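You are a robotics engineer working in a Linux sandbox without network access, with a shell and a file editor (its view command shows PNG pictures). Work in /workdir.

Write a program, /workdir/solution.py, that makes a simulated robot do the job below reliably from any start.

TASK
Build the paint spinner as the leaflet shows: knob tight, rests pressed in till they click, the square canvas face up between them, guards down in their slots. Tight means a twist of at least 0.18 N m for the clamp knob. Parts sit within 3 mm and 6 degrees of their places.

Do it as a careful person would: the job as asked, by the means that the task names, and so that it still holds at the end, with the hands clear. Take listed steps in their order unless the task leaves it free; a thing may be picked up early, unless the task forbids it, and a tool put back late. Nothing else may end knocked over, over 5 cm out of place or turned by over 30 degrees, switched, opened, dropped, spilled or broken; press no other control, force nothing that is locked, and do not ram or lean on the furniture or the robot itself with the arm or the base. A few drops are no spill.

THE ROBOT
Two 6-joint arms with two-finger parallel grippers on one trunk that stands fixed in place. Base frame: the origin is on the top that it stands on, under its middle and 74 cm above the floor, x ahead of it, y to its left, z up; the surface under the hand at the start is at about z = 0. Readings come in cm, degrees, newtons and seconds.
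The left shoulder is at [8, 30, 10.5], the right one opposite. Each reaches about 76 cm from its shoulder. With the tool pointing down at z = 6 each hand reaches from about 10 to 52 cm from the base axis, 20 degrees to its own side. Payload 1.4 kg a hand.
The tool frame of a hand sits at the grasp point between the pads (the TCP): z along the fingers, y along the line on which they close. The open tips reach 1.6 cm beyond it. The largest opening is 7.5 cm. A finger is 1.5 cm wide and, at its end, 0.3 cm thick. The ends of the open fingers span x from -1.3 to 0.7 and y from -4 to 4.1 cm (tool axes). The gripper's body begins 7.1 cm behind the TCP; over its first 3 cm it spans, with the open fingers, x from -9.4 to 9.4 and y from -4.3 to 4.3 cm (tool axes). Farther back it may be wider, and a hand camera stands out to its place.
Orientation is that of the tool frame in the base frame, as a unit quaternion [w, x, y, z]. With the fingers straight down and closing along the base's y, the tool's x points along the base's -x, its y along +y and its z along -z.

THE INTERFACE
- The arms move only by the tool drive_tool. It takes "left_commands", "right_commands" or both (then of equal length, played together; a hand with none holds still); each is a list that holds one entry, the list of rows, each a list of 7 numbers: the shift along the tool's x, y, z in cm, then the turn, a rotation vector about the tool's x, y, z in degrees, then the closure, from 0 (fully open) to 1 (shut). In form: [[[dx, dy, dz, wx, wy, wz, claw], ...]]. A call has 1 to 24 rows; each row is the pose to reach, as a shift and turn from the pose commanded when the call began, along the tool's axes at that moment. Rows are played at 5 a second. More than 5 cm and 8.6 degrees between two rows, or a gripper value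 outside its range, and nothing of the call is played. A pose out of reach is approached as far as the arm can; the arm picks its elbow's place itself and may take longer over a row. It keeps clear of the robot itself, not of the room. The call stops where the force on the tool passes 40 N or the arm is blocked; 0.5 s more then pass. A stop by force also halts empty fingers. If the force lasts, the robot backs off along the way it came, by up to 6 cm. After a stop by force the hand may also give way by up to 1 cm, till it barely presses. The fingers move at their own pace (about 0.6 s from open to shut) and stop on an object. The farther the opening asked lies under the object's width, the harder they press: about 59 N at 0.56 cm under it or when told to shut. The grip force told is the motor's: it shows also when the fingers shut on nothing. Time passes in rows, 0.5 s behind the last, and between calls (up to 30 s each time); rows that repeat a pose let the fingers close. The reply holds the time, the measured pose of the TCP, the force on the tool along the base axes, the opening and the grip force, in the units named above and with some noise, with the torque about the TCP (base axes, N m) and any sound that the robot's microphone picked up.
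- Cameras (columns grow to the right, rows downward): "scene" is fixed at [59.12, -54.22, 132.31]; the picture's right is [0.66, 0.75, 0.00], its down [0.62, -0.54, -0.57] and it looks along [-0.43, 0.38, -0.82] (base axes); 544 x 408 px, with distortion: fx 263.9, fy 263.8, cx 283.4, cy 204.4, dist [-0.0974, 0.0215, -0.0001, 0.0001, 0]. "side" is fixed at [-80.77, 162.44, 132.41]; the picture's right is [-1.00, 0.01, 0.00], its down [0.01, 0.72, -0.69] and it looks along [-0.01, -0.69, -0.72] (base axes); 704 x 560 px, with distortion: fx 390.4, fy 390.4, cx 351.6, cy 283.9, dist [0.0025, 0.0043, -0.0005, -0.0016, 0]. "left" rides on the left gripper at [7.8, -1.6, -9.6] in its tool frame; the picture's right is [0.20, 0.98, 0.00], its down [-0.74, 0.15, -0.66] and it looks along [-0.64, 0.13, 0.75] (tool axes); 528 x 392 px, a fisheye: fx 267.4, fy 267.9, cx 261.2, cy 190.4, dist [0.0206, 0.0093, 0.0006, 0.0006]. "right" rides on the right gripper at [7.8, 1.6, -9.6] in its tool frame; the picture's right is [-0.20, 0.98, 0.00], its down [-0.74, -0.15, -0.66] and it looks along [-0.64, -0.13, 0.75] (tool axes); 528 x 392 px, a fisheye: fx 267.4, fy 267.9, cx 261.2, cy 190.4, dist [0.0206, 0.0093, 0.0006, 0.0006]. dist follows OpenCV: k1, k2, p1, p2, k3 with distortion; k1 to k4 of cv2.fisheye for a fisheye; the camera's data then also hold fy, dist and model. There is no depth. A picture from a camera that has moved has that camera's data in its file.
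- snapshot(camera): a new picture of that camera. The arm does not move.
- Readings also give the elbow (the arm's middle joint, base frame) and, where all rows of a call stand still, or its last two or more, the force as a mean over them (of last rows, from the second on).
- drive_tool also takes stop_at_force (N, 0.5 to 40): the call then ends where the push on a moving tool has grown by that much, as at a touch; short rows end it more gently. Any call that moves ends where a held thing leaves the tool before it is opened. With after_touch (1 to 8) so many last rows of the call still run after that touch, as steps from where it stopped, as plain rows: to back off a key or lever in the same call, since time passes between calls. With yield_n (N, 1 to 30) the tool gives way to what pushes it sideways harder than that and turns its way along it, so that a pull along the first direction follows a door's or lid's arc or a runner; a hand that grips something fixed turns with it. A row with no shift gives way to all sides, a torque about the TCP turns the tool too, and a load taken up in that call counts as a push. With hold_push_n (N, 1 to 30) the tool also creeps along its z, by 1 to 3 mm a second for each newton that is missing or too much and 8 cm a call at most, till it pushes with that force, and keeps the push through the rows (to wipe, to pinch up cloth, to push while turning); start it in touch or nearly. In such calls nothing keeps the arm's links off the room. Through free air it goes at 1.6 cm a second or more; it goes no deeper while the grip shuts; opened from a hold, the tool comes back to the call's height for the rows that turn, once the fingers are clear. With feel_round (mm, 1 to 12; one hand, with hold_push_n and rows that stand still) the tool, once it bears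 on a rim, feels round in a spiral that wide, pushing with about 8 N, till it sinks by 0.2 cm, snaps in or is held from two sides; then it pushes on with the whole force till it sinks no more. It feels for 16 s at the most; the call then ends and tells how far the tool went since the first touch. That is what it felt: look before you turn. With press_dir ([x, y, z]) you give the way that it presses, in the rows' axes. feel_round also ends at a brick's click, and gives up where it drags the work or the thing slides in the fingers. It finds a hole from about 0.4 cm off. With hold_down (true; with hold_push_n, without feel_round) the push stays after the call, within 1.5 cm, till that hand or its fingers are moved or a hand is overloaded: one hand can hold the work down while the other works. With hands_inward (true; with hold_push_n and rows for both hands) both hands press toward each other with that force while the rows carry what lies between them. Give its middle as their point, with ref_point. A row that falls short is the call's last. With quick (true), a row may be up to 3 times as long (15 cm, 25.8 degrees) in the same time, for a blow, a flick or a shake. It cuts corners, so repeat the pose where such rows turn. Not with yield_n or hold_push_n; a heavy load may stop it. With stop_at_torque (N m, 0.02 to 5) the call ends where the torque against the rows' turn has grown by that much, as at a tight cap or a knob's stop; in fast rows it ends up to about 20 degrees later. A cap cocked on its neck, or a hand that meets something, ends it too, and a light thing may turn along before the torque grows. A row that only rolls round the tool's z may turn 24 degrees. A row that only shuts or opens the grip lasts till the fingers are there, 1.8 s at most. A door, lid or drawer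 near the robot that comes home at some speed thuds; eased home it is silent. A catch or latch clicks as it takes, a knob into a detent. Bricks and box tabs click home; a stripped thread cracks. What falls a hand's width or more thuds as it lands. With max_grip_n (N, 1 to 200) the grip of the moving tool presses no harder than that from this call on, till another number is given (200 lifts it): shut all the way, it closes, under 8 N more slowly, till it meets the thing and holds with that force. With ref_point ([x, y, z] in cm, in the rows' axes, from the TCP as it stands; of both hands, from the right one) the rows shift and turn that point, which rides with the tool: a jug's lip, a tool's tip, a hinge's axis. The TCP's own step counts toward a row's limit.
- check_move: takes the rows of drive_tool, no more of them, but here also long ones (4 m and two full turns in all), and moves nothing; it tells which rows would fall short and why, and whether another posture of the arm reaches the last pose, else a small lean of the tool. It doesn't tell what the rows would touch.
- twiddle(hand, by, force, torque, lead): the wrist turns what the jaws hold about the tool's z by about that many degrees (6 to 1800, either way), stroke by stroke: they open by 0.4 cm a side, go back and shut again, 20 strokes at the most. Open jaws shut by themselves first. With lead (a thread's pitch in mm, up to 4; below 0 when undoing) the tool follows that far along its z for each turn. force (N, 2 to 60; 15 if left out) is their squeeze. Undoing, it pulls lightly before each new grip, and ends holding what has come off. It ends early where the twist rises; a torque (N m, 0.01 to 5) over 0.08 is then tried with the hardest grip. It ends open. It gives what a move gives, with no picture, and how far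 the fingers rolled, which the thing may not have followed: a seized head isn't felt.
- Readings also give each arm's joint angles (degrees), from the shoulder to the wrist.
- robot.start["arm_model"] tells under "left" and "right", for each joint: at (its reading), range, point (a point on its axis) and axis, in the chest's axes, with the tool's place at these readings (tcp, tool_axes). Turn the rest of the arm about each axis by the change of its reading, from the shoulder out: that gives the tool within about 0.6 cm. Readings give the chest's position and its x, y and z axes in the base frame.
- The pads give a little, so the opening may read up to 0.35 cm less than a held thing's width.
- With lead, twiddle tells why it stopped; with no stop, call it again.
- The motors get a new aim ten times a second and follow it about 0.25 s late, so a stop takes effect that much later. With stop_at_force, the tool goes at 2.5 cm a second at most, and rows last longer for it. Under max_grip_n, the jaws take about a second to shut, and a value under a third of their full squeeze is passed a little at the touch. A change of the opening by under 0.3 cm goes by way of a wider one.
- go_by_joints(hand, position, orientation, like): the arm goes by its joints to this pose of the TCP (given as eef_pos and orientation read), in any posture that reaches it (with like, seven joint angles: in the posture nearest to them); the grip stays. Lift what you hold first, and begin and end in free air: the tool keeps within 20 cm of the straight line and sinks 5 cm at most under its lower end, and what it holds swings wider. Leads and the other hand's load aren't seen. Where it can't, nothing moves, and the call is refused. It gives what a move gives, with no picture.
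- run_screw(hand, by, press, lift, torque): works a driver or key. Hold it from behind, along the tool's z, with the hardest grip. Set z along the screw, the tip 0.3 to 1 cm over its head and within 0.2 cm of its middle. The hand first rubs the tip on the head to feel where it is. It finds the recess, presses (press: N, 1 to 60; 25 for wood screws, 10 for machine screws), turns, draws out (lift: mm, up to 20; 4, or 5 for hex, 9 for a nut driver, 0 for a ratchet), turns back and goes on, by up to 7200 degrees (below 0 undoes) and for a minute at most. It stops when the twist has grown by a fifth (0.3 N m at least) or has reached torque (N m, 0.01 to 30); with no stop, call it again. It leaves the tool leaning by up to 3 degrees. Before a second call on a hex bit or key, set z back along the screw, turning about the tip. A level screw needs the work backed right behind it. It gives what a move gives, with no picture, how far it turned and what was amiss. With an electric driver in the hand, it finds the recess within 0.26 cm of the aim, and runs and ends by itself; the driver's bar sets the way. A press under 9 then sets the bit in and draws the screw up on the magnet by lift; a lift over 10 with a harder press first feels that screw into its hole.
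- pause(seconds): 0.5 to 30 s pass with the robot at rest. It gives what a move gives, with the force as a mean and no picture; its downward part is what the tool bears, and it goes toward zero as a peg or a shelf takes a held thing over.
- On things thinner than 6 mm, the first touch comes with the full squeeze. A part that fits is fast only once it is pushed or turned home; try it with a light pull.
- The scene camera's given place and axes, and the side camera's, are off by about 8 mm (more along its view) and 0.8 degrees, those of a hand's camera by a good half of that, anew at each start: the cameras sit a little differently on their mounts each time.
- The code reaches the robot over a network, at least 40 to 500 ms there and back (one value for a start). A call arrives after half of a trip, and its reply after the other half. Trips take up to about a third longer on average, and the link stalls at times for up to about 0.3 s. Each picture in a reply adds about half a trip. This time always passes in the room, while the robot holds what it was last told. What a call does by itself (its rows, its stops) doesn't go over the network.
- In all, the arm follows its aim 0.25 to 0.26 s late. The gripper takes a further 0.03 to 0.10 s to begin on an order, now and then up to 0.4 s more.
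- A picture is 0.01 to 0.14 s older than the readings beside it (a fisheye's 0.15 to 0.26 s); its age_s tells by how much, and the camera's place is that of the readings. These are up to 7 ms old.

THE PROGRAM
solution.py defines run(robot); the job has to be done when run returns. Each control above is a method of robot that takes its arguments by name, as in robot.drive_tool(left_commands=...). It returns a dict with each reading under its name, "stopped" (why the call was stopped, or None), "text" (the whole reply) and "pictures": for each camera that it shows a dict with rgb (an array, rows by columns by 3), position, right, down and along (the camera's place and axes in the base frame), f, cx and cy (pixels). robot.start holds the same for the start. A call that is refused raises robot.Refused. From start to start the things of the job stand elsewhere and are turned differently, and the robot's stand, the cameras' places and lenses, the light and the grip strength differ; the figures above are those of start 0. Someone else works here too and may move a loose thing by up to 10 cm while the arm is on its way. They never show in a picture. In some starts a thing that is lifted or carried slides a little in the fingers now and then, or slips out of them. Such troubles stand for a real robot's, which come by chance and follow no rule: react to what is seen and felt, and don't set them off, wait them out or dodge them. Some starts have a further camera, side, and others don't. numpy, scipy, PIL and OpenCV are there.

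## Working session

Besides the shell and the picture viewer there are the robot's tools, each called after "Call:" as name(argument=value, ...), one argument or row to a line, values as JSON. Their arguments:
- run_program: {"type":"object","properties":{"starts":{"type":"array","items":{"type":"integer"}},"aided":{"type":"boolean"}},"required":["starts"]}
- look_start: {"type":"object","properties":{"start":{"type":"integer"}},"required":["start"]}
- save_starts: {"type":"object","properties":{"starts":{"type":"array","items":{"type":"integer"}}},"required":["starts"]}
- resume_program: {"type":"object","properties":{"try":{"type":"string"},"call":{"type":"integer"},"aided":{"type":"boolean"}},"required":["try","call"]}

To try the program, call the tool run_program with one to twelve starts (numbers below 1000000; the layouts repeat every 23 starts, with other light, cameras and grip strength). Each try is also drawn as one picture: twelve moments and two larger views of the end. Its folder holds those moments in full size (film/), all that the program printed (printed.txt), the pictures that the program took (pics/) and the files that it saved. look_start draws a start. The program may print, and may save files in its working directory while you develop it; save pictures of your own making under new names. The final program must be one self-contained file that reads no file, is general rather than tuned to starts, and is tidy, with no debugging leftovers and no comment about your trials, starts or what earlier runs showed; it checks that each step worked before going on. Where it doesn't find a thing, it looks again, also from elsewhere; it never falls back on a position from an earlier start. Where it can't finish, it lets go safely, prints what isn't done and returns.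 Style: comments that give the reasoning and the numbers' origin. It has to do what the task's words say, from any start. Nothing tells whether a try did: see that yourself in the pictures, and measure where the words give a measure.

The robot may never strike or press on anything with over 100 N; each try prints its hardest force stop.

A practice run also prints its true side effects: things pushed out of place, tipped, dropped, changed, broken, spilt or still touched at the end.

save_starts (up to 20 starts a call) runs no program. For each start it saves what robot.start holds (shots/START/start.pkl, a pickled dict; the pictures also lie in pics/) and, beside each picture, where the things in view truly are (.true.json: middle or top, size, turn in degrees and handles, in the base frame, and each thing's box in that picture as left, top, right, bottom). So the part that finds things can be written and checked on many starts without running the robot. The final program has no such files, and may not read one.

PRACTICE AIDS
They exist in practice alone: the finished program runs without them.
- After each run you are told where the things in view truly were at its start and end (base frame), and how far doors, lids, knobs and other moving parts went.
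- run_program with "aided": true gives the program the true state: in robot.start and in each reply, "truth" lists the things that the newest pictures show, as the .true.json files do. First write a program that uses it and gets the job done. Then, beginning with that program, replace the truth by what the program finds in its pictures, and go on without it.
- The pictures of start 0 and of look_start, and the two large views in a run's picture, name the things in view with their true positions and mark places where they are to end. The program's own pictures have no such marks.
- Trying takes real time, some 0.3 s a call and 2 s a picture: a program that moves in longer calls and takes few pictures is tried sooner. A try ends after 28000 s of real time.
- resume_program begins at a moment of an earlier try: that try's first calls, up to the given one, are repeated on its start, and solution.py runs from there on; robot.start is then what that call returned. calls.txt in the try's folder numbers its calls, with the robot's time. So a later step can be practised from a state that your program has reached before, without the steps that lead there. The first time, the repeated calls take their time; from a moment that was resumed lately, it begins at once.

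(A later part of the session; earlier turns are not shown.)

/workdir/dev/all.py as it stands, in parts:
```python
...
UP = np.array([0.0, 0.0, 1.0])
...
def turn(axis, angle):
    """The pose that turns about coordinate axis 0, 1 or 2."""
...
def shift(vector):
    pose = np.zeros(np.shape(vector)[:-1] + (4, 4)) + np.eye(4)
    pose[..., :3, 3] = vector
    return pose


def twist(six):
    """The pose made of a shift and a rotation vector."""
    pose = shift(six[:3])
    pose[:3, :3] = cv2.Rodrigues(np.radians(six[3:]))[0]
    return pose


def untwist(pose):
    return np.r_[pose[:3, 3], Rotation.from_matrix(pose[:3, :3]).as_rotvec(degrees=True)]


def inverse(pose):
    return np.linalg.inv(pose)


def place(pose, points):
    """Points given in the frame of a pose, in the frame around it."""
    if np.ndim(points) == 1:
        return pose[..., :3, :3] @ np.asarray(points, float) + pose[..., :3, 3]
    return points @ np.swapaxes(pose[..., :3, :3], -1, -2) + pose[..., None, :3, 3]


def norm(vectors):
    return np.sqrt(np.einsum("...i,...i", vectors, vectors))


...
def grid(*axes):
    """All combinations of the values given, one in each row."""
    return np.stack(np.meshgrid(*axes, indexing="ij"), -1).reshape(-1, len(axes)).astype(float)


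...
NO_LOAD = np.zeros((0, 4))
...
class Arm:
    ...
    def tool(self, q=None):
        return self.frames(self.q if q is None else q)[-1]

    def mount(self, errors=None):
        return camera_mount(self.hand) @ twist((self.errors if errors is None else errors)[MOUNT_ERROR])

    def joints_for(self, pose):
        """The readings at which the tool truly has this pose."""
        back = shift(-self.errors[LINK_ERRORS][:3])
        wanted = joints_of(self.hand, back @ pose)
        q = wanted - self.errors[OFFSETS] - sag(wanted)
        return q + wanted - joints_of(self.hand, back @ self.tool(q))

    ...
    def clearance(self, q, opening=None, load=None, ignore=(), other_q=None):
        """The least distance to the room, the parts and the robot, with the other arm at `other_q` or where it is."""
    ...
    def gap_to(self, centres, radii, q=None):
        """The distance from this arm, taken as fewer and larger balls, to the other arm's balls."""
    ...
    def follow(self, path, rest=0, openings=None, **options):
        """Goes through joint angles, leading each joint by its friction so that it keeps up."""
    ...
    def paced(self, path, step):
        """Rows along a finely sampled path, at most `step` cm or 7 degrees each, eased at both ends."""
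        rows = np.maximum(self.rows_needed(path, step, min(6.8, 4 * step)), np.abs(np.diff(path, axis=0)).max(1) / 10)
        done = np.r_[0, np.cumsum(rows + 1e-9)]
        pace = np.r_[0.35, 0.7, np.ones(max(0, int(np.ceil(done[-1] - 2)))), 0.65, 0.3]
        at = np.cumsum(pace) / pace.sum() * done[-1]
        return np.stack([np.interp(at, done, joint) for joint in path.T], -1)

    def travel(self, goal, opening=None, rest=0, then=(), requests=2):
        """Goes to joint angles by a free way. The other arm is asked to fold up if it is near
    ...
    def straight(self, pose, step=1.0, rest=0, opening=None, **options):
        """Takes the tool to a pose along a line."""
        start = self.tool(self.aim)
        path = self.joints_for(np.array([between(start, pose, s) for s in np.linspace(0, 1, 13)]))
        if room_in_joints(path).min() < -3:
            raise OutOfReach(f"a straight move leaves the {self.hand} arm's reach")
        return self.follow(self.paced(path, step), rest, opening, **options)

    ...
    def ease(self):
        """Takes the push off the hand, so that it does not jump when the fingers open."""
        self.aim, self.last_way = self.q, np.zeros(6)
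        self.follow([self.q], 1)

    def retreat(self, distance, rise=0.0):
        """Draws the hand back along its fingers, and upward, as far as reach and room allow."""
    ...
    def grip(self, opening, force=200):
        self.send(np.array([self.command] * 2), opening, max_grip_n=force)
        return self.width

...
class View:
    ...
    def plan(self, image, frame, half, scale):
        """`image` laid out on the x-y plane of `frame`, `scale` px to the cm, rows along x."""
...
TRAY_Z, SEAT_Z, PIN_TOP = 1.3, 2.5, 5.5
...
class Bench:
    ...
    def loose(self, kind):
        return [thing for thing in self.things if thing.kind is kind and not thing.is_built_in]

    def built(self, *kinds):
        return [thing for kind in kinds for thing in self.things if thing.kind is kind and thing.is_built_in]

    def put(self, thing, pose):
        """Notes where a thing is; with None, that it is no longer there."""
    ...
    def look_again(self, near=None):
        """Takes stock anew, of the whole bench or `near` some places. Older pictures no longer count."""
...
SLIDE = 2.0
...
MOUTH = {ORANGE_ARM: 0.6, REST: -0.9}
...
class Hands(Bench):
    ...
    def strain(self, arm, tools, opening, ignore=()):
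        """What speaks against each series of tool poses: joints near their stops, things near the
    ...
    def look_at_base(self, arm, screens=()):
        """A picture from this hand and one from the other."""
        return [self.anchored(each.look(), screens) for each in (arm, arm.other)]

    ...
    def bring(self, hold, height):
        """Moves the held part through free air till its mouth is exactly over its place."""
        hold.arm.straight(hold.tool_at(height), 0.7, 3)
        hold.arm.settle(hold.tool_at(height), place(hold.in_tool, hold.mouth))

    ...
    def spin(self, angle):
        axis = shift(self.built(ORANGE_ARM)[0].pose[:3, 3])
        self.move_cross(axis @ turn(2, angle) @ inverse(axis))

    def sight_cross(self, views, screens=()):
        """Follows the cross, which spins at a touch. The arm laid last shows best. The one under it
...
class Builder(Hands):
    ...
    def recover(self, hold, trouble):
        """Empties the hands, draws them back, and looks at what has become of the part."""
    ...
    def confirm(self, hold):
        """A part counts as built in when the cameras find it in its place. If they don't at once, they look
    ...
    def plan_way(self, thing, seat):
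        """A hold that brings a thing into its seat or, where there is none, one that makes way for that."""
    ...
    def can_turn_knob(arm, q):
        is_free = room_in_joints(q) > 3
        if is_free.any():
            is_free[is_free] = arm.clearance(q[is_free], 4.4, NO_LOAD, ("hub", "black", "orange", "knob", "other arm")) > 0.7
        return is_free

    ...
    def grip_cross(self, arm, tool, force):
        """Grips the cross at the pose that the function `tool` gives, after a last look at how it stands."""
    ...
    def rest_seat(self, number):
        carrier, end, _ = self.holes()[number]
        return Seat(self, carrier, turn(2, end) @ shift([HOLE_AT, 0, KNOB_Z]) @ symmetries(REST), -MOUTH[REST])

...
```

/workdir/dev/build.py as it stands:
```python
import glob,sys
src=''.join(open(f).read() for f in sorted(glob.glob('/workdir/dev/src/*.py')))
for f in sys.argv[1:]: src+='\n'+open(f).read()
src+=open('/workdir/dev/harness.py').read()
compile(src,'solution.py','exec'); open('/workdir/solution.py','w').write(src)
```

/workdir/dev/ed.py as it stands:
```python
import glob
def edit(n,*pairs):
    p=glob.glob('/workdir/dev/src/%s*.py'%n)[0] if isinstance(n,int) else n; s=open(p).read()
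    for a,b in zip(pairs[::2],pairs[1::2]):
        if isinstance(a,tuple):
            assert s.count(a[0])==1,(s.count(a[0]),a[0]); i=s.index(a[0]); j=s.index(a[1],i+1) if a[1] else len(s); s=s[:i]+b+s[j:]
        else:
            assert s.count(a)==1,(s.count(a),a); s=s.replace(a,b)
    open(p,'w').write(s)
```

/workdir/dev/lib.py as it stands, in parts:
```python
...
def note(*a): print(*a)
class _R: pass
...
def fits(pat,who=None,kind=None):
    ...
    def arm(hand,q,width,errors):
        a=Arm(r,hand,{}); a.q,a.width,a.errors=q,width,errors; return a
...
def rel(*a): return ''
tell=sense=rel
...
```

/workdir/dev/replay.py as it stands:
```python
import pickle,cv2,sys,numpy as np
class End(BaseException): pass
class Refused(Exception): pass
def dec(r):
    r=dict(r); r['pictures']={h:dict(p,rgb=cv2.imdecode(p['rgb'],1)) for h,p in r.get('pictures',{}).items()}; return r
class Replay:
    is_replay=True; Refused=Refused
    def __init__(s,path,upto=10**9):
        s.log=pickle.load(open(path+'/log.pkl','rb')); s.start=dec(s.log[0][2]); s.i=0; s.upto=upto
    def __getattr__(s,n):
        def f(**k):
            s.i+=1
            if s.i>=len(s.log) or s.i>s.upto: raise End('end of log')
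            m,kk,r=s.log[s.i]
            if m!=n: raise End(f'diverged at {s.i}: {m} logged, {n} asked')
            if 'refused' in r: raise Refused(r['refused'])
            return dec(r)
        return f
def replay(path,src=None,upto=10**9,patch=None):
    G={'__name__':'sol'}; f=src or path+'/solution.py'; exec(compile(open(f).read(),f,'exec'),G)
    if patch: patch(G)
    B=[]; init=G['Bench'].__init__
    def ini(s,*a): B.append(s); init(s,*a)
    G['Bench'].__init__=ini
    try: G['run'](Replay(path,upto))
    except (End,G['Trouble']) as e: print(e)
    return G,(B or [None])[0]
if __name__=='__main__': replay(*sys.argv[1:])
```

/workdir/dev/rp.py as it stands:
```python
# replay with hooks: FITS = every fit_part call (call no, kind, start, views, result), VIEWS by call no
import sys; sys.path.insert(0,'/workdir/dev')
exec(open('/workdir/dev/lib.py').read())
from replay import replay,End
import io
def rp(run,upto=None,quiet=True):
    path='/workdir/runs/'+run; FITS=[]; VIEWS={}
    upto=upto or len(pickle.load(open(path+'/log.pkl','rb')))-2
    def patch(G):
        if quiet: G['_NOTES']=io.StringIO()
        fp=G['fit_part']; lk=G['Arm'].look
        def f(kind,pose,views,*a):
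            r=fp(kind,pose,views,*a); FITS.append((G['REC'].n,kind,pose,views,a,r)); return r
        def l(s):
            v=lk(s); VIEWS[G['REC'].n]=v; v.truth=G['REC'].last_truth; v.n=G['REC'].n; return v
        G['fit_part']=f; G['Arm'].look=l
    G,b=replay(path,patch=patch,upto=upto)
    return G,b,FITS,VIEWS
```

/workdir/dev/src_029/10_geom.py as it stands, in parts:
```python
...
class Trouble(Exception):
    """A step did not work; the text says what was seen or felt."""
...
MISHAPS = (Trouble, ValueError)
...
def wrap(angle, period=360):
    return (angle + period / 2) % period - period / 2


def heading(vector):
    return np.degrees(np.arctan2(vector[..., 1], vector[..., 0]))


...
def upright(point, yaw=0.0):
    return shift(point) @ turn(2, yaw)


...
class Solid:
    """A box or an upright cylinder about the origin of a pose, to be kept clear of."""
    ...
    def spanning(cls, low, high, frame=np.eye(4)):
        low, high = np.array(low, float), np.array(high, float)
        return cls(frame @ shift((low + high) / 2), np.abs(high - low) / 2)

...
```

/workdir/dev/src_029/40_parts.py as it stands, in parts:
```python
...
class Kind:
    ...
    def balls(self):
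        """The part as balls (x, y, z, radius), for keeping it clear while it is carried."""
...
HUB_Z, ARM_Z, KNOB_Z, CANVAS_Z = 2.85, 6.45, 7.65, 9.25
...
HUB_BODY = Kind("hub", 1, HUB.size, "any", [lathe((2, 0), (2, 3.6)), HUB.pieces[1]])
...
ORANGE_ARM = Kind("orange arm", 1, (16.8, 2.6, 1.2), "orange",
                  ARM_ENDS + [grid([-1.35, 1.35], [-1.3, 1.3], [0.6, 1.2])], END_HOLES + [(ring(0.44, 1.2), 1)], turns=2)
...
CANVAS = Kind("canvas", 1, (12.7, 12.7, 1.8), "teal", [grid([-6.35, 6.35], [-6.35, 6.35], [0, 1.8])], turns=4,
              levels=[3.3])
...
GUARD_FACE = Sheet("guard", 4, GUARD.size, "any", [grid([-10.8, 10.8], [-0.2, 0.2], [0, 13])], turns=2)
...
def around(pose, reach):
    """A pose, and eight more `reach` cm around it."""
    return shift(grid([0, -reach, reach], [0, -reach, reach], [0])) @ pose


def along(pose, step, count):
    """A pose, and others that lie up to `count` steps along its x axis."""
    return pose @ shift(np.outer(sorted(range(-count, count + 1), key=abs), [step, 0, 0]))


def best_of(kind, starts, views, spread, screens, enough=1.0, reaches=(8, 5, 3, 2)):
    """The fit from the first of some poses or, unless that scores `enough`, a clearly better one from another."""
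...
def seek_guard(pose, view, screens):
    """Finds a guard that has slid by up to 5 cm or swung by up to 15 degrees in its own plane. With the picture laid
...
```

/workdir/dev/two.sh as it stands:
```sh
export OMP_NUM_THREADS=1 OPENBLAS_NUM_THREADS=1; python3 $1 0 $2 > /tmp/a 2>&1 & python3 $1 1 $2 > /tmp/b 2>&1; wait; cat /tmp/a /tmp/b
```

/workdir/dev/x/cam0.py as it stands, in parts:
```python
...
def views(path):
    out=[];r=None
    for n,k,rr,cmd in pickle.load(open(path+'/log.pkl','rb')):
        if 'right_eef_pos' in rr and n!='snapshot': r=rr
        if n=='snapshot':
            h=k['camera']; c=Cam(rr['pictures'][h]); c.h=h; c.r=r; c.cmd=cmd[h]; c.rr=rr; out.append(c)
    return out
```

```bash
cd /workdir/dev && cat > /tmp/e1.py <<'EOF'
from ed import edit
edit(20,
'''            gaps = np.minimum(gaps, self.other.gap_to(centres, radii, other_q))
''','''            gaps = np.minimum(gaps, self.other.gap_to(centres, radii, other_q) - 0.8)
''',
'''        if last:
            self.straight(tools[last], 0.8, 2)
''','''        if last:
            with contextlib.suppress(OutOfReach):
                self.straight(tools[last], 0.8, 2)
''')
edit(50,'self.bad_grasps, self.times_moved = [], 0','self.bad_grasps, self.times_moved, self.refusals = [], 0, 0')
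edit(60,
'''        self.in_tool = inverse(self.holding)
        self.in_camera = inverse(arm.mount()) @ self.in_tool
        self.mouth, self.misses = MOUTH.get(self.kind, 0) * UP, -1
''','''        self.mouth, self.misses = MOUTH.get(self.kind, 0) * UP, -1
        self.square_up(self.taking)

    def square_up(self, tool):
        """Takes the tool's pose relative to the part. The pads centre the part and square it between them,
        so only its shift and turn along them count."""
        self.in_tool = inverse(self.holding @ twist(untwist(inverse(self.taking) @ tool) * [1, 0, 1, 0, 1, 0]))
        self.in_camera = inverse(self.arm.mount()) @ self.in_tool
''',
('        # The pads centre the part and square it between them; along','        self.put(hold.thing, None)\n        hold.thing.is_built_in'),
'''        hold.square_up(found)
        note('gripped', arm.width, untwist(inverse(hold.taking) @ found))
''',
('        starts, is_found = [start], True\n','    def bring('),
'''        starts, spread = [start], np.r_[0.25 - 0.12 * across, 1 + 3 * across] * [1, 1, 1, 1, 1, 0.01 if kind.is_round else 1]
        # A large part may have slid out along the fingers, or swung about the pads, and still be held.
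        if kind is GUARD_FACE:
            # Its own hand sees a guard edge on, so across its plane the pads tell more than the pictures.
            starts, spread = [seek_guard(start, views[1], screens)], [0.4, 0.35 * views[0].doubt, 0.4, 0.12, 2, 0.12]
        elif not kind.is_round:
            slides, swings = grid(np.arange(0, SLIDE if kind is CANVAS else 0.1, 0.6), [0, -7, 7]).T
            starts = start @ inverse(hold.in_tool) @ shift(np.outer(slides, UP)) @ turn(1, swings) @ hold.in_tool
        pose, score = (start, 0) if starts[0] is None else best_of(kind, starts, views, spread, screens, 0.62, (8, 5, 3, 2, 1.5))
        note('held', kind.name, score, untwist(inverse(start) @ pose), rel(self, pose), '' if score else 'UNSEEN', tell(hold.kind))
        hold.in_camera = inverse(views[0].pose) @ pose
        if kind is GUARD_FACE:
            hold.square_up(inverse(hold.arm.mount() @ hold.in_camera))
        hold.in_tool = inverse(hold.arm.tool()) @ pose
        return score > 0.25

''',
'''        starts = around(hold.source, reach)
        # The camera looks along a guard, so it cannot tell where that is lengthwise.
        if kind is GUARD_FACE:
            starts, spread[0] = hold.source @ shift(np.outer([0, -reach, reach], [0, 1, 0])), 0.12
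''','''        starts = around(hold.source, reach)
        if kind is GUARD_FACE:
            # The camera looks along a guard, so it cannot tell where that is lengthwise.
            starts, spread[0] = hold.source @ shift(np.outer([0, -reach, reach], [0, 1, 0])), 0.12
        elif not kind.is_round:
            # A part that has been shifted along its straight edges would still half fit its old place.
            starts = np.vstack([starts, *(along(hold.source @ turn(2, side), 1.5, 6) @ turn(2, -side) for side in (0, 90)[:kind.turns // 2])])
''',
'''        if score < (0.36 if kind is HUB_BODY else 0.28):
''','''        if score < {HUB_BODY: 0.36, ORANGE_ARM: 0.5}.get(kind, 0.28) or norm((pose - hold.source)[:3, 3]) > 2:
''')
EOF
python3 /tmp/e1.py 2>&1 || PYTHONPATH=. python3 /tmp/e1.py; cat t61.py; sed -n '/^def fits/,/^def [a-z_]*(.*):$/p' lib.py | head -40; sed -n 1,110p src/40_parts.py
```

```text
Traceback (most recent call last):
  File "/tmp/e1.py", line 1, in <module>
    from ed import edit
ModuleNotFoundError: No module named 'ed'
# score distributions of sight/held/confirm per kind
import glob,re,sys,collections,numpy as np
D=collections.defaultdict(list)
for f in sorted(sum([glob.glob('/workdir/runs/%s*/notes.txt'%p) for p in sys.argv[1:]],[])):
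    for l in open(f):
        m=re.match(r'\[(\d+) \d+s\] (sight|held|confirm|inspect) ([a-z ]+?) (?:\d\d\d )?(-?\d\.\d+)',l)
        if m: D[m[2],m[3]].append((float(m[4]),f.split('start')[1][:3],int(m[1])))
for k in sorted(D):
    v=sorted(D[k]); seen=[]; 
    for s,r,n in v:
        if r not in [x[1] for x in seen]: seen.append((s,r,n))
    print(*k,len(v),np.percentile([x[0] for x in v],[10,50]).round(2),' '.join('%.2f:%s@%d'%x for x in seen[:5]))
def fits(pat,who=None,kind=None):
    r=_R(); r.start=pickle.load(open('/workdir/shots/3/start.pkl','rb'))
    def arm(hand,q,width,errors):
        a=Arm(r,hand,{}); a.q,a.width,a.errors=q,width,errors; return a
    for f in sorted(glob.glob('/workdir/dev/fits/%s.pkl'%pat)):
        for c in pickle.load(open(f,'rb')):
            if who and c['who'] not in who or kind and c['kind'] not in kind: continue
            V=[]
            for d in c['views']:
                a=arm(d['hand'],d['q'],d['width'],d['errors']); a.colour_cast=d['cast']
                v=View(dict(rgb=cv2.imdecode(d['png'],1),f=d['focal'][0],fy=d['focal'][1],cx=d['centre'][0],cy=d['centre'][1],dist=d['lens'][3::-1]),a,d['q']); v.pose,v.doubt=d['pose'],d['doubt']; V.append(v)
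            c['views']=V; c['screens']=[Solid(*s) if len(s)==3 else arm(*s) for s in c['screens']]; c['kind']=k=globals()[c['kind']]; c['true']=None
            if c['tbase']:
                W=c['base']@inverse(upright([*c['tbase']['centre'][:2],0],c['tbase']['yaw']+90)); c['centre']=k.middle+UP*{'hub':1.3,'rest':.15}.get(k.name,0)
                T=[(place(W,np.array(t['centre'])),t['tilt']) for t in c['truth'] if t['name']==TN[k.name]]
                if T: c['true'],c['tilt']=min(T,key=lambda t:norm(t[0]-place(c['pose'],c['centre'])))
            yield c
def load_state(path,n=3):

# --------------------------------------------------------------- the parts

def ramp(value, low, high):
    return np.clip((value - low) / (high - low), 0, 1)


# How much a colour is like a part's, from r = ln(red / green), b = ln(blue / green) and the
# brightness. The limits lie between the part under glare and the wood of bench and board.
WOOD = np.array([0.14, -0.25])
TINTS = {
    "wood": lambda r, b, light: ramp(np.hypot(r - WOOD[0], 0.8 * (b - WOOD[1] + 0.03)), 0.14, 0.09),
    "red": lambda r, b, light: ramp(np.minimum(r + 2 * b, r - 2.5 * b), 0.02, 0.18),
    "orange": lambda r, b, light: ramp(np.minimum(r + 0.5 * b - 0.15, -b - 0.12), 0, 0.12),
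    "yellow": lambda r, b, light: ramp(np.minimum(-b - r - 0.22, 4 * r), 0, 0.22),
    "blue": lambda r, b, light: ramp(np.minimum(b, 0.25 - r), 0.15, 0.28),
    "teal": lambda r, b, light: ramp(-r - 2 * np.abs(b + 0.05), 0.08, 0.25),
    "pale": lambda r, b, light: ramp(np.abs(b - r + 0.04), 0.22, 0.1) * ramp(light, 50, 90),
    "brown": lambda r, b, light: ramp(r, 0.19, 0.27) * ramp(np.abs(r + b + 0.1), 0.35, 0.25),
    "white": lambda r, b, light: ramp(b - r, -0.22, -0.08) * ramp(light, 110, 170),
    "black": lambda r, b, light: ramp(b - r, -0.28, -0.14) * ramp(b - r, 0.2, 0.08) * ramp(light, 160, 120),
    "dark": lambda r, b, light: ramp(light + 150 * (r - b).clip(0), 200, 80),
    "any": lambda r, b, light: np.ones_like(light)}


def ring(radius, z, x=0.0):
    angles = np.linspace(0, 2 * np.pi, 28, endpoint=False)
    return np.c_[np.cos(angles), np.sin(angles), 0 * angles] * radius / np.cos(np.pi / 28) + [x, 0, z]


def lathe(*profile):
    return np.vstack([ring(radius, z) for radius, z in profile])


class Kind:
    """A kind of part. Its origin is the middle of its body's underside; `size` is that body's and
    `pins` are (radius, from, to) of what stands out along z. It is recognised by the outline of
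    convex `pieces` of one tint, with `holes` as (rim, the way that it faces in z). It stands at
    one of the `levels`: mostly on the bench, or 1.2 cm higher on the board or on one of the arms."""

    def __init__(self, name, count, size, tint, pieces, holes=(), pins=(), turns=None, reversible=False,
                 levels=(0, 1.2)):
        self.name, self.count, self.size, self.tint = name, count, np.array(size), tint
        self.pieces, self.holes, self.pins = pieces, holes, pins
        self.turns, self.reversible, self.levels = turns, reversible, levels
        self.is_round = turns is None
        self.middle = self.size[2] / 2 * UP

    def outline(self, eye):
        """Points along the outline as seen from `eye` (all in the part's frame), the outline's
        direction there, with the part on its right, and whether it is that of a hole."""
        along = unit(self.middle - eye)
        right = unit(np.cross(along, [0.01, 0.02, 1]))
        axes = np.array([right, np.cross(along, right), along])

        def flat(points):
            p = (points - eye) @ axes.T
            return (p[:, :2] / np.maximum(p[:, 2:], 0.5)).astype(np.float32)

        shapes = self.pieces + [rim for rim, way in self.holes if way * unit(eye - rim[0])[2] > 0.3]
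        hulls = [shape[cv2.convexHull(flat(shape), returnPoints=False)[:, 0]] for shape in shapes]
        found = []
        for number, hull in enumerate(hulls):
            is_hole = number >= len(self.pieces)
            sides = np.roll(hull, -1, 0) - hull
            counts = np.maximum(np.ceil(norm(sides) / 0.5), 3 if len(hull) < 9 else 1).astype(int)
            side = np.repeat(np.arange(len(hull)), counts)
            share = (np.arange(len(side)) - (np.cumsum(counts) - counts)[side] + 0.5) / counts[side]
            points = hull[side] + share[:, None] * sides[side]
            keep = np.ones(len(points), bool)
            for other in [] if is_hole else hulls[:number] + hulls[number + 1:len(self.pieces)]:
                corners = flat(other)
                edges, offsets = unit(np.roll(corners, -1, 0) - corners), flat(points)[:, None] - corners
                keep &= (edges[:, 0] * offsets[..., 1] - edges[:, 1] * offsets[..., 0]).min(1) < -0.002
            found.append(np.c_[points, unit(sides[side]) * (-1 if is_hole else 1), np.full(len(side), is_hole)][keep])
        found = np.vstack(found)
        return found[:, :3], found[:, 3:6], found[:, 6] > 0

    def balls(self):
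        """The part as balls (x, y, z, radius), for keeping it clear while it is carried."""
        radius = np.clip(self.size.min() / 2, 0.2, 0.8)
        reach = self.size / 2 - radius
        centres = grid(*[np.linspace(-r, r, int(np.ceil(r / 1.3)) + 1) for r in reach])
        if self.is_round:
            centres[:, :2] = unit(centres[:, :2]) * reach[0]
        pins = [(0, 0, z, r) for r, low, high in self.pins for z in (low + r, high - r)]
        return np.array([(*(centre + self.middle), radius) for centre in centres] + pins)

    def resting(self, points, yaws, slants):
        """Poses of a round part that has its middle over points of the ground and its axis slanted toward the yaws."""
        hull = lathe(*[(radius, z) for radius, *ends in [(self.size[0] / 2, 0, self.size[2]), *self.pins] for z in ends])
        poses = turn(2, yaws) @ turn(1, slants) @ shift(-self.middle)
        return shift(points - place(poses, hull)[..., 2:].min(-2) * UP) @ poses

    def turned_over(self, pose):
        return pose @ shift(2 * self.middle) @ turn(0, 180)


class Sheet(Kind):
    """A thin plate: besides its outline, both borders of each narrow face that looks at the camera count."""

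    def outline(self, eye):
        half, found = self.size / 2, []
        for axis, way, side in itertools.product((0, 2), (-1, 1), (-1, 1)):
            if way * (eye - self.middle)[axis] > half[axis] + 1 or side * eye[1] > 0:
                # The corners are rounded, so the last 1.2 cm of each edge are left out.
                along = np.eye(3)[2 - axis]
                steps = np.arange(1.2 - half @ along, half @ along - 1.2, 0.4)
                points = self.middle + half * (way * np.eye(3)[axis] + [0, side, 0]) + np.outer(steps, along)
                found.append(np.c_[points, np.outer(np.sign(np.cross(along, points - eye) @ [0, side, 0]), along)])
```

```bash
cd /workdir/dev && cat > /tmp/e2.py <<'EOF'
from ed import edit
edit(70,
'''                self.recover(hold, trouble)
                troubles''','''                with contextlib.suppress(*MISHAPS):
                    self.recover(hold, trouble)
                troubles''',
('        arm.load, last_held = NO_LOAD','    def confirm('),
'''        arm.load, last_held = NO_LOAD, arm.tool()[:3, 3]
        # A part may slip from a good grasp too, so that counts only half against it.
        hold.thing.bad_grasps += [hold.source @ hold.taking] * (1 if is_lost else 2)
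        hold.thing.refusals += isinstance(trouble, OutOfReach)
        hold.thing.is_sure &= isinstance(trouble, OutOfReach)
        with contextlib.suppress(Trouble):
            arm.grip(min(hold.opening, arm.width + 1))
            arm.retreat(3.5)
            arm.retreat(0, max(5, hold.kind.size[2]))
        if is_lost:
            self.look_for(hold, last_held)

    def look_for(self, hold, last_seen):
        """Finds a lost part again. Till then it may stand anywhere, so the hands go no lower than its top or than they are."""
        lowest = min((centres[:, 2] - radii)[14:].min() for centres, radii in (arm.balls(arm.q) for arm in self.arms))
        self.solids["unseen"] = Solid.spanning([14, -200, 0], [200, 200, np.clip(lowest, 1, hold.kind.size[2] + TRAY_Z)])
        self.put(hold.thing, None)
        try:
            self.look_again(np.array([hold.source[:3, 3], last_seen]))
        finally:
            del self.solids["unseen"]
        for thing in self.loose(hold.kind):
            if norm((thing.pose - hold.source)[:3, 3]) < 1:
                thing.bad_grasps = hold.thing.bad_grasps

''',
'''        self.put(thing, None)
        self.look_again(np.array([thing.middle, hold.source[:3, 3]]))
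''','''        self.look_for(hold, thing.middle)
''',
'''        """A hold that brings a thing into its seat or, where there is none, one that makes way for that."""
        direct, drag = functools.partial(self.plan_hold, thing, seat), functools.partial(self.plan_drag, thing)
''','''        """A hold that brings a thing into its seat or, where there is none, one that makes way for that."""
        direct, drag = functools.partial(self.plan_hold, thing, seat), functools.partial(self.plan_drag, thing)
''',
'    def plan_way(self, thing, seat):','    def plan_way(self, thing, seat, may_go_direct=True):',
'''            self.left.caution = self.right.caution = caution
            hold = plan()
''','''            self.left.caution = self.right.caution = caution + 0.6 * thing.refusals
            hold = (may_go_direct or plan is not direct) and plan()
''',
'''        thing.is_sure, thing.score = False, 0
''','''        thing.is_sure, thing.score, thing.refusals = False, 0, 0
''',
'''                    if abs(arm.torque[2]) > 0.4:
                        return arm.ease()
''','''                    if abs(arm.torque[2]) > 0.4:
                        return arm.ease()
                is_down = abs(arm.torque[2]) > 0.15
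''',
'''        arm = self.arms[i]
        self.grip_cross(arm, lambda: knob() @ holdings[j, 0], 15)
        arm.follow(arm.paced(arm.joints_for(knob() @ arc @ holdings[j, 0]), 2), 1)
        self.spin(angle)
''','''        arm, goal = self.arms[i], heading(orange.pose[:3, 0]) + angle
        self.grip_cross(arm, lambda: knob() @ holdings[j, 0], 15)
        # The cross may have coasted on since it was last seen.
        angles = np.linspace(0, angle + np.clip(wrap(goal - angle - heading(orange.pose[:3, 0])), -25, 25), 30)
        path = arm.joints_for(knob() @ turn(2, angles) @ holdings[j, 0])
        is_free = np.minimum.accumulate(self.can_turn_knob(arm, path) | (np.abs(angles / angle - 0.5) <= 0.5))
        arm.follow(arm.paced(np.vstack([path[0], path[is_free]]), 2), 1)
        self.spin(angles[is_free][-1])
''',
'''        back = shift(-3 * UP)

        def knob():
            return upright([*self.built(ORANGE_ARM)[0].pose[:2, 3], KNOB_Z])
''','''        back, orange = shift(-3 * UP), self.built(ORANGE_ARM)[0]

        def knob():
            return upright([*orange.pose[:2, 3], KNOB_Z])
''',
('        arm.travel(arm.joints_for(tool() @ shift(-3 * UP)), 4.8, 3','        arm.is_busy = True\n        arm.straight(tool()'),
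'''        planned, way_in = tool(), shift(np.outer([0, -1.5, -3], UP))
        if np.isfinite(self.strain(arm, planned @ way_in[None], 4.8)):
            arm.travel(arm.joints_for(planned @ way_in[2]), 4.8, 3, [arm.joints_for(planned)])
            self.sight_cross(self.look_at_base(arm), self.arms)
        gap = arm.clearance(arm.joints_for(tool() @ way_in), 4.8, ignore=["clutter", "other arm"]).min()
        if norm((tool() - planned)[:3, 3]) > 1.5 or norm((planned - arm.tool())[:3, 3]) > 4.5 or gap < -0.4:
            raise Trouble("the cross does not stand as it did")
''',
'''            raise Trouble("no hand can bring a rest to the cross")
''','''            return self.plan_way(rest, self.rest_seat(0), False)
''')
EOF
PYTHONPATH=. python3 /tmp/e2.py; grep -n "def wrap" -A4 src/10_geom.py; grep -n "MISHAPS =" -B8 -A3 src/*.py; sed -n 110,190p src/40_parts.py
```

```text
87:def wrap(angle, period=360):
88-    return (angle + period / 2) % period - period / 2
89-
90-
91-def heading(vector):
src/10_geom.py-26-    """A part is not where it was: it has been moved, or has slipped from the fingers."""
src/10_geom.py-27-
src/10_geom.py-28-
src/10_geom.py-29-class OutOfReach(Trouble):
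src/10_geom.py-30-    """The robot would not go all the way to a pose."""
src/10_geom.py-31-
src/10_geom.py-32-
src/10_geom.py-33-# A search among random postures that comes up empty raises ValueError; a new try may do better.
src/10_geom.py:34:MISHAPS = (Trouble, ValueError)
src/10_geom.py-35-
src/10_geom.py-36-
src/10_geom.py-37-# ---------------------------------------------------------------- geometry
                found.append(np.c_[points, np.outer(np.sign(np.cross(along, points - eye) @ [0, side, 0]), along)])
        # Right before the camera, an edge may lie too many pixels off to be found.
        found = np.vstack(found)
        found = found[norm(found[:, :3] - eye) > 5]
        return found[:, :3], found[:, 3:], np.zeros(len(found), bool)


# Heights of the parts' undersides in the finished spinner, the stud's top and pitch, and the parts'
# sizes, all as measured in close pictures from the hands.
HUB_Z, ARM_Z, KNOB_Z, CANVAS_Z = 2.85, 6.45, 7.65, 9.25
STUD_TOP, PITCH = 9.05, 0.125
HOLE_AT = 6.96
END_HOLES = [(ring(0.32, 1.2, x), 1) for x in (-HOLE_AT, HOLE_AT)]
ARM_ENDS = [grid([1.35 * s, 8.4 * s], [-1.3, 1.3], [0, 1.2]) for s in (-1, 1)]
BEARING = Kind("bearing", 2, (2.6, 2.6, 0.8), "red", [ring(1.08, 0.8)], [(ring(0.762, 0.8), 1)], reversible=True)
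SPACER = Kind("spacer", 1, (1.75, 1.75, 1.4), "yellow", [lathe((0.87, 0), (0.87, 1.4))],
              [(ring(0.545, 1.4), 1)], reversible=True)
HUB = Kind("hub", 1, (4, 4, 3.6), "pale", [ring(2, 3.6), lathe((0.4, 3.6), (0.4, 6.1))], pins=[(0.4, 3.6, 6.2)])
# Its sides mirror the bench, so it is told by its top. From close by, its whole outline counts.
HUB_BODY = Kind("hub", 1, HUB.size, "any", [lathe((2, 0), (2, 3.6)), HUB.pieces[1]])
BLACK_ARM = Kind("black arm", 1, (16.8, 2.6, 1.2), "black", ARM_ENDS + [grid([-1.35, 1.35], [-1.3, 1.3], [0, 0.6])],
                 END_HOLES + [(ring(0.44, 0.6), 1)], turns=2)
ORANGE_ARM = Kind("orange arm", 1, (16.8, 2.6, 1.2), "orange",
                  ARM_ENDS + [grid([-1.35, 1.35], [-1.3, 1.3], [0.6, 1.2])], END_HOLES + [(ring(0.44, 1.2), 1)], turns=2)
KNOB = Kind("knob", 1, (3.15, 3.15, 1.9), "blue", [lathe((1.57, 0), (1.57, 1.68), (1.33, 1.9))], [(ring(0.45, 0), -1)])
REST = Kind("rest", 4, (2.8, 2.8, 1.6), "yellow", [lathe((1.4, 0), (1.4, 1.6)), lathe((0.5, 1.6), (0.5, 2.1), (0.27, 2.8))],
            pins=[(0.3, -0.9, 0), (0.5, 1.6, 2.8)])
CANVAS = Kind("canvas", 1, (12.7, 12.7, 1.8), "teal", [grid([-6.35, 6.35], [-6.35, 6.35], [0, 1.8])], turns=4,
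              levels=[3.3])
GUARD = Kind("guard", 4, (21.6, 0.4, 13), "white", [grid([-10.3, 10.3], [-0.2, 0.2], [13])], turns=2, levels=[1])
# In the stand a guard is told by its bright top edge. Once it is free, its whole outline counts.
GUARD_FACE = Sheet("guard", 4, GUARD.size, "any", [grid([-10.8, 10.8], [-0.2, 0.2], [0, 13])], turns=2)
GUARD_CORNERS = grid([-10.8, 10.8], [0], [0])
BOARD = Kind("board", 1, (17.5, 17.5, 1.2), "brown", [grid([-8.73, 8.73], [-8.73, 8.73], [0, 1.2])], turns=4, levels=[0])
POSTS = Kind("posts", 1, (2 * BASE_HALF, 2 * BASE_HALF, 2 * POST_TOP), "dark",
             [grid(*[[POST_INNER, BASE_HALF]] * 2, [TRAY_Z, POST_TOP]) * [*corner, 1] for corner in grid([-1, 1], [-1, 1])], turns=4)
KINDS = [GUARD, CANVAS, BOARD, ORANGE_ARM, BLACK_ARM, HUB, REST, KNOB, BEARING, SPACER]


def close_up(kind):
    return {GUARD: GUARD_FACE, HUB: HUB_BODY}.get(kind, kind)


def trace(kind, pose, view, reach, screens=()):
    """Looks for the part's edges within `reach` pixels of where `pose` puts them. Returns the
    outline's points, their normals in the picture, how far out the edges lie, how well each one
    fits, and the share of the outline that shows."""
    eye = place(inverse(pose), view.eye)
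    face = kind.turned_over(np.eye(4)) if kind.reversible and eye[2] < kind.middle[2] else np.eye(4)
    points, directions, is_hole = kind.outline(place(face, eye))
    points, directions = place(face, points), directions @ face[:3, :3].T
    keep = view.shows(place(pose, points))
    for solid in screens:
        keep &= ~solid.hides(view.eye, place(pose, points))
    if keep.sum() < 8:
        return None
    points, directions, is_hole = points[keep], directions[keep], is_hole[keep, None]
    at = view.pixels(place(pose, points))
    tangents = unit(view.pixels(place(pose, points + 0.01 * directions)) - at)
    normals = np.c_[tangents[:, 1], -tangents[:, 0]]
    # Profiles across the outline in quarter pixels; a side's colour is taken 1.5 px off the edge.
    steps = np.arange(-int(4 * reach) - 6, int(4 * reach) + 7) / 4
    colours = sample(view.smooth, at[:, None] + steps[:, None] * normals[:, None]).astype(np.float32) / 64
    like, light = view.likeness(kind.tint, colours), colours.mean(2) + 20
    if kind is BEARING:
        # Its red seal lies between steel rings that may be dark or glaring, so only redness counts.
        colours = colours @ np.array([[1], [-1.7], [0.7]], np.float32) * 2
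    slope = (4 * norm(ndimage.gaussian_filter1d(colours, 2.5, axis=1, order=1, mode="nearest"))
             / light.mean(1, keepdims=True))[:, 6:-6]
    drop = np.clip(like[:, :-12] - like[:, 12:], 0, 1)
    darker = ramp(light[:, :-12] / light[:, 12:], 1.03, 1.3)
    expected = np.maximum(drop, np.where(is_hole, darker * (kind is not BEARING), 0.4 * like[:, :-12]))
    steps, rows = steps[6:-6], np.arange(len(points))
    best = (np.sqrt(slope) * (0.2 + expected) * (1 - 0.5 * (steps / reach) ** 2)).argmax(1)
    # The tint tells which edge it is, and the steepest slope nearby where exactly that lies.
    best = np.where(np.abs(steps - steps[best, None]) <= 1, slope, 0).argmax(1)
    merit = ramp(slope[rows, best], 0.01, 0.06) * (0.15 + 0.85 * ramp(expected[rows, best], 0, 0.6))
    return points, normals, steps[best], merit, keep.mean()


def fit_part(kind, pose, views, spread, reaches=(5, 3, 2), screens=()):
```

```bash
cd /workdir/dev && cat > /tmp/e3.py <<'EOF'
from ed import edit
edit(70,
('        planned, way_in = tool()','        arm.is_busy = True\n        arm.straight(tool()'),
'''        planned = tool()

        def way_in():
            q = arm.joints_for(tool() @ shift(np.outer([-3, -1.5, 0], UP)))
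            if norm((tool() - planned)[:3, 3]) > 1.5 or arm.clearance(q, 4.8, ignore=["clutter", "other arm"]).min() < -0.4:
                raise Trouble("the cross does not stand as it did")
            return q

        arm.travel(way_in()[0], 4.8, 3, way_in())
        self.sight_cross(self.look_at_base(arm), self.arms)
        way_in()
''',
('        self.solids["unseen"] = Solid.spanning([14, -200, 0], [200, 200, np.clip(lowest','        for thing in self.loose(hold.kind):\n            if norm((thing.pose - hold.source)'),
'''        self.solids["unseen"] = Solid.spanning([14, -200, 0], [200, 200, np.clip(lowest, 1, hold.kind.size[2] + TRAY_Z)])
        self.solids["old place"] = Solid(hold.thing.pose @ shift(hold.kind.middle), hold.kind.size / 2)
        self.put(hold.thing, None)
        try:
            self.look_again(np.array([hold.source[:3, 3], last_seen]))
        finally:
            del self.solids["unseen"], self.solids["old place"]
''',
'troubles.count(str(trouble)) > 2','troubles.count(str(trouble)) > 3')
EOF
PYTHONPATH=. python3 /tmp/e3.py; ls fits | cut -c1-3 | uniq -c; cat grab.py | head -40; cat > t65.py <<'EOF'
exec(open('lib.py').read())
def note(*a): pass
for c in fits('*',['sight_loose'],['BLACK_ARM','ORANGE_ARM','CANVAS']):
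    k=c['kind']; P=c['pose']; sp=[.5,.5,.15,.02,.02,3]
    s0=around(P,.5); s1=np.vstack([s0,*(along(P@turn(2,s),1.5,6)@turn(2,-s) for s in (0,90)[:k.turns//2])])
    t=time.time(); a=best_of(k,s0,c['views'],sp,c['screens'],.8); b=best_of(k,s1,c['views'],sp,c['screens'],.8); t=time.time()-t
    Q=P@shift([4.5,0,0]); s2=np.vstack([around(Q,.5),*(along(Q@turn(2,s),1.5,6)@turn(2,-s) for s in (0,90)[:k.turns//2])]); d=best_of(k,s2,c['views'],sp,c['screens'],.8)
    print(k.name[:3],'%.2f %.2f %.1f %.1fs | %.2f %.1f'%(a[1],b[1],norm((b[0]-P)[:3,3]),t,d[1],norm((d[0]-Q)[:3,3])),end=' ;  ')
EOF
python3 t65.py
```

```text
      9 022
      6 023
# grab.py run...: saves every sight/held/refit fit of a run (views + start pose + truth) to dev/fits/run.pkl for offline tuning
import sys; exec(open('/workdir/dev/rp.py').read())
import os,inspect; os.makedirs('/workdir/dev/fits',exist_ok=True)
import replay as R
for run in sys.argv[1:]:
    OUT=[]; B=[]
    def patch(G):
        G['_NOTES']=io.StringIO(); H=G['Hands']
        def pack(v): return dict(png=cv2.imencode('.png',v.rgb)[1],hand=v.arm.hand,q=v.q,width=v.width,pose=v.pose.copy(),doubt=v.doubt,errors=v.arm.errors,cast=v.arm.colour_cast,focal=v.focal,centre=v.centre,lens=v.lens)
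        def wrapf(name):
            f0=G[name]
            def f(kind,pose,views,*a):
                r=f0(kind,pose,views,*a); fr=sys._getframe(1); who=fr.f_code.co_name
                if who in ('sight_loose','sight_held','refit','fit_built'):
                    b=fr.f_locals['self']; sc=a[1] if name=='best_of' else a[2]; pose=pose[0] if name=='best_of' else pose
                    OUT.append(dict(run=run,n=G['REC'].n,who=who,kind=[k for k,v in G.items() if v is kind][0],pose=pose,views=[pack(v) for v in views],args=a[:2],result=r,base=b.base,
                        truth=G['REC'].last_truth,tbase=G['REC'].truth.get('spinner base',[None])[-1],tool=fr.f_locals['hold'].arm.tool() if 'hold' in fr.f_locals else None,
                        screens=[(s.pose,s.half,s.is_round) if hasattr(s,'half') else (s.hand,s.q,s.width,s.errors) for s in sc]))
                return r
            G[name]=f
        wrapf('fit_part'); wrapf('best_of')
    path='/workdir/runs/'+run
    try: R.replay(path,patch=patch,upto=len(pickle.load(open(path+'/log.pkl','rb')))-2)
    except Exception as e: print('exc',repr(e)[:80])
    pickle.dump(OUT,open('/workdir/dev/fits/%s.pkl'%run,'wb')); print(run,len(OUT),OUT and OUT[-1]['n'])
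bla 0.64 0.64 0.4 0.7s | 0.64 4.5 ;  bla 0.54 0.54 0.3 0.6s | 0.54 4.6 ;  bla 0.59 0.59 0.3 0.6s | 0.77 9.2 ;  ora 0.93 0.93 0.7 0.0s | 0.93 4.6 ;  ora 0.90 0.90 0.2 0.0s | 0.90 4.6 ;  bla 0.60 0.60 0.3 0.5s | 0.60 4.6 ;  bla 0.60 0.60 0.3 0.5s | 0.60 4.6 ;  bla 0.61 0.61 0.3 0.5s | 0.61 4.6 ;  bla 0.90 0.90 0.3 0.0s | 0.90 4.6 ;  bla 0.78 0.78 0.1 0.5s | 0.78 4.4 ;  bla 0.77 0.77 0.2 0.5s | 0.77 4.6 ;  bla 0.75 0.75 0.9 0.6s | 0.69 4.6 ;  bla 0.71 0.71 0.2 0.5s | 0.71 4.6 ;  bla 0.69 0.69 0.3 0.5s | 0.69 4.6 ;  bla 0.68 0.68 0.2 0.6s | 0.67 4.6 ;  ora 0.98 0.98 0.5 0.0s | 0.98 4.3 ;  ora 0.93 0.93 0.2 0.0s | 0.93 4.5 ;  bla 0.68 0.68 0.4 0.8s | 0.68 4.6 ;  bla 0.65 0.65 0.2 0.6s | 0.65 4.6 ;  ora 0.97 0.97 0.4 0.0s | 0.97 4.4 ;  ora 0.97 0.97 0.2 0.0s | 0.97 4.5 ;  
```

```bash
cd /workdir && time sh dev/two.sh dev/t11.py '[0,16,9,14,11,22]' 2>&1 | cut -c1-700
```

```text
0 BEA l0D r0 SPA r0 BEA r0 HUB r0 BLA r0 ORA r0 KNO r0 RES (1,0) r0 RES (1,45) r0 RES (1,90) r0 RES (1,90) r0 CAN 7.3 8.0 inf inf inf inf 6.3 4.5 5.5 r4 GUA NLRF8 l1 GUA l2 GUA l3 GUA r0 l2 | cpu 52 sim 1623
9 BEA r0 SPA r0 BEA r0 HUB r0 BLA r2 ORA r1 KNO r8 r5 RES (6,0) r1 RES (17,-180) r1 RES (10,90) r1 RES (7,-180) r1 CAN 3.5 3.2 3.0 5.2 6.6 3.7 6.0 6.7 4.1 r3 GUA FRNL4 l0 GUA l0 GUA l2 GUA l3 | cpu 67 sim 1480
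11 BEA r3 SPA r0 BEA r0 HUB r1 BLA r0 ORA r0 KNO r0 RES (1,-45) r0 RES (1,-90) r0 RES (1,-90) r0 RES (1,-90) r0 CAN inf inf inf inf 7.3 7.4 6.6 5.6 inf r5 GUA LNFR12 r0 GUA l2 GUA l7 GUA r0 | cpu 53 sim 1537
16 BEA r2 SPA r0 BEA r0 HUB r1 BLA r2 ORA r1 KNO r0 [15s] RES (1,0) r0 RES (1,-90) r0 RES (1,-90) r0 RES (1,-90) r0 CAN inf inf inf inf 5.2 5.5 6.9 inf inf r5 GUA FNLR12 r0 GUA l2 GUA l7 GUA r0 | cpu 63 sim 1448
14 BEA r0 SPA r0 BEA r0 HUB r1 BLA r2 ORA r2 KNO r0 RES (1,0) r0 RES (1,75) r0 RES (1,90) r0 RES (1,90) r0 CAN inf inf inf inf 7.3 7.4 6.7 5.7 inf r5 GUA LFNR12 r0 GUA l2 GUA l6 GUA r1 | cpu 52 sim 1374
22 BEA r0 SPA r0 BEA r0 HUB r0 BLA r1 ORA r0 KNO r1 RES (7,45) r0 RES (8,90) r0 RES (4,90) r0 RES (4,90) r0 CAN inf inf inf 5.5 4.3 5.1 8.9 inf inf r4 GUA NFRL9 l0 !the guard does not go into its slots NLRF7 l0 [61s] GUA l0 GUA l3 GUA r0 l0 | cpu 119 sim 1728
real	3m54.737s
user	6m35.890s
sys	0m6.656s
```

```bash
cd /workdir && python3 dev/build.py dev/x/full.py && cp -r dev/src dev/src_030 && cat dev/x/full.py && python3 -m pyflakes solution.py 2>&1 | head
```

```text
def run(robot):
    b = Builder(robot); b.survey(); checkpoint('survey', b)
    for name, plan, fin in b.steps():
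        REC.limit = min(REC.time + 600, 2700)
        b.install(plan, fin); checkpoint('done ' + name, b)
    for arm in sorted(b.arms, key=lambda arm: -arm.tool()[2, 3]): arm.park()
python3.13: No module named pyflakes
```

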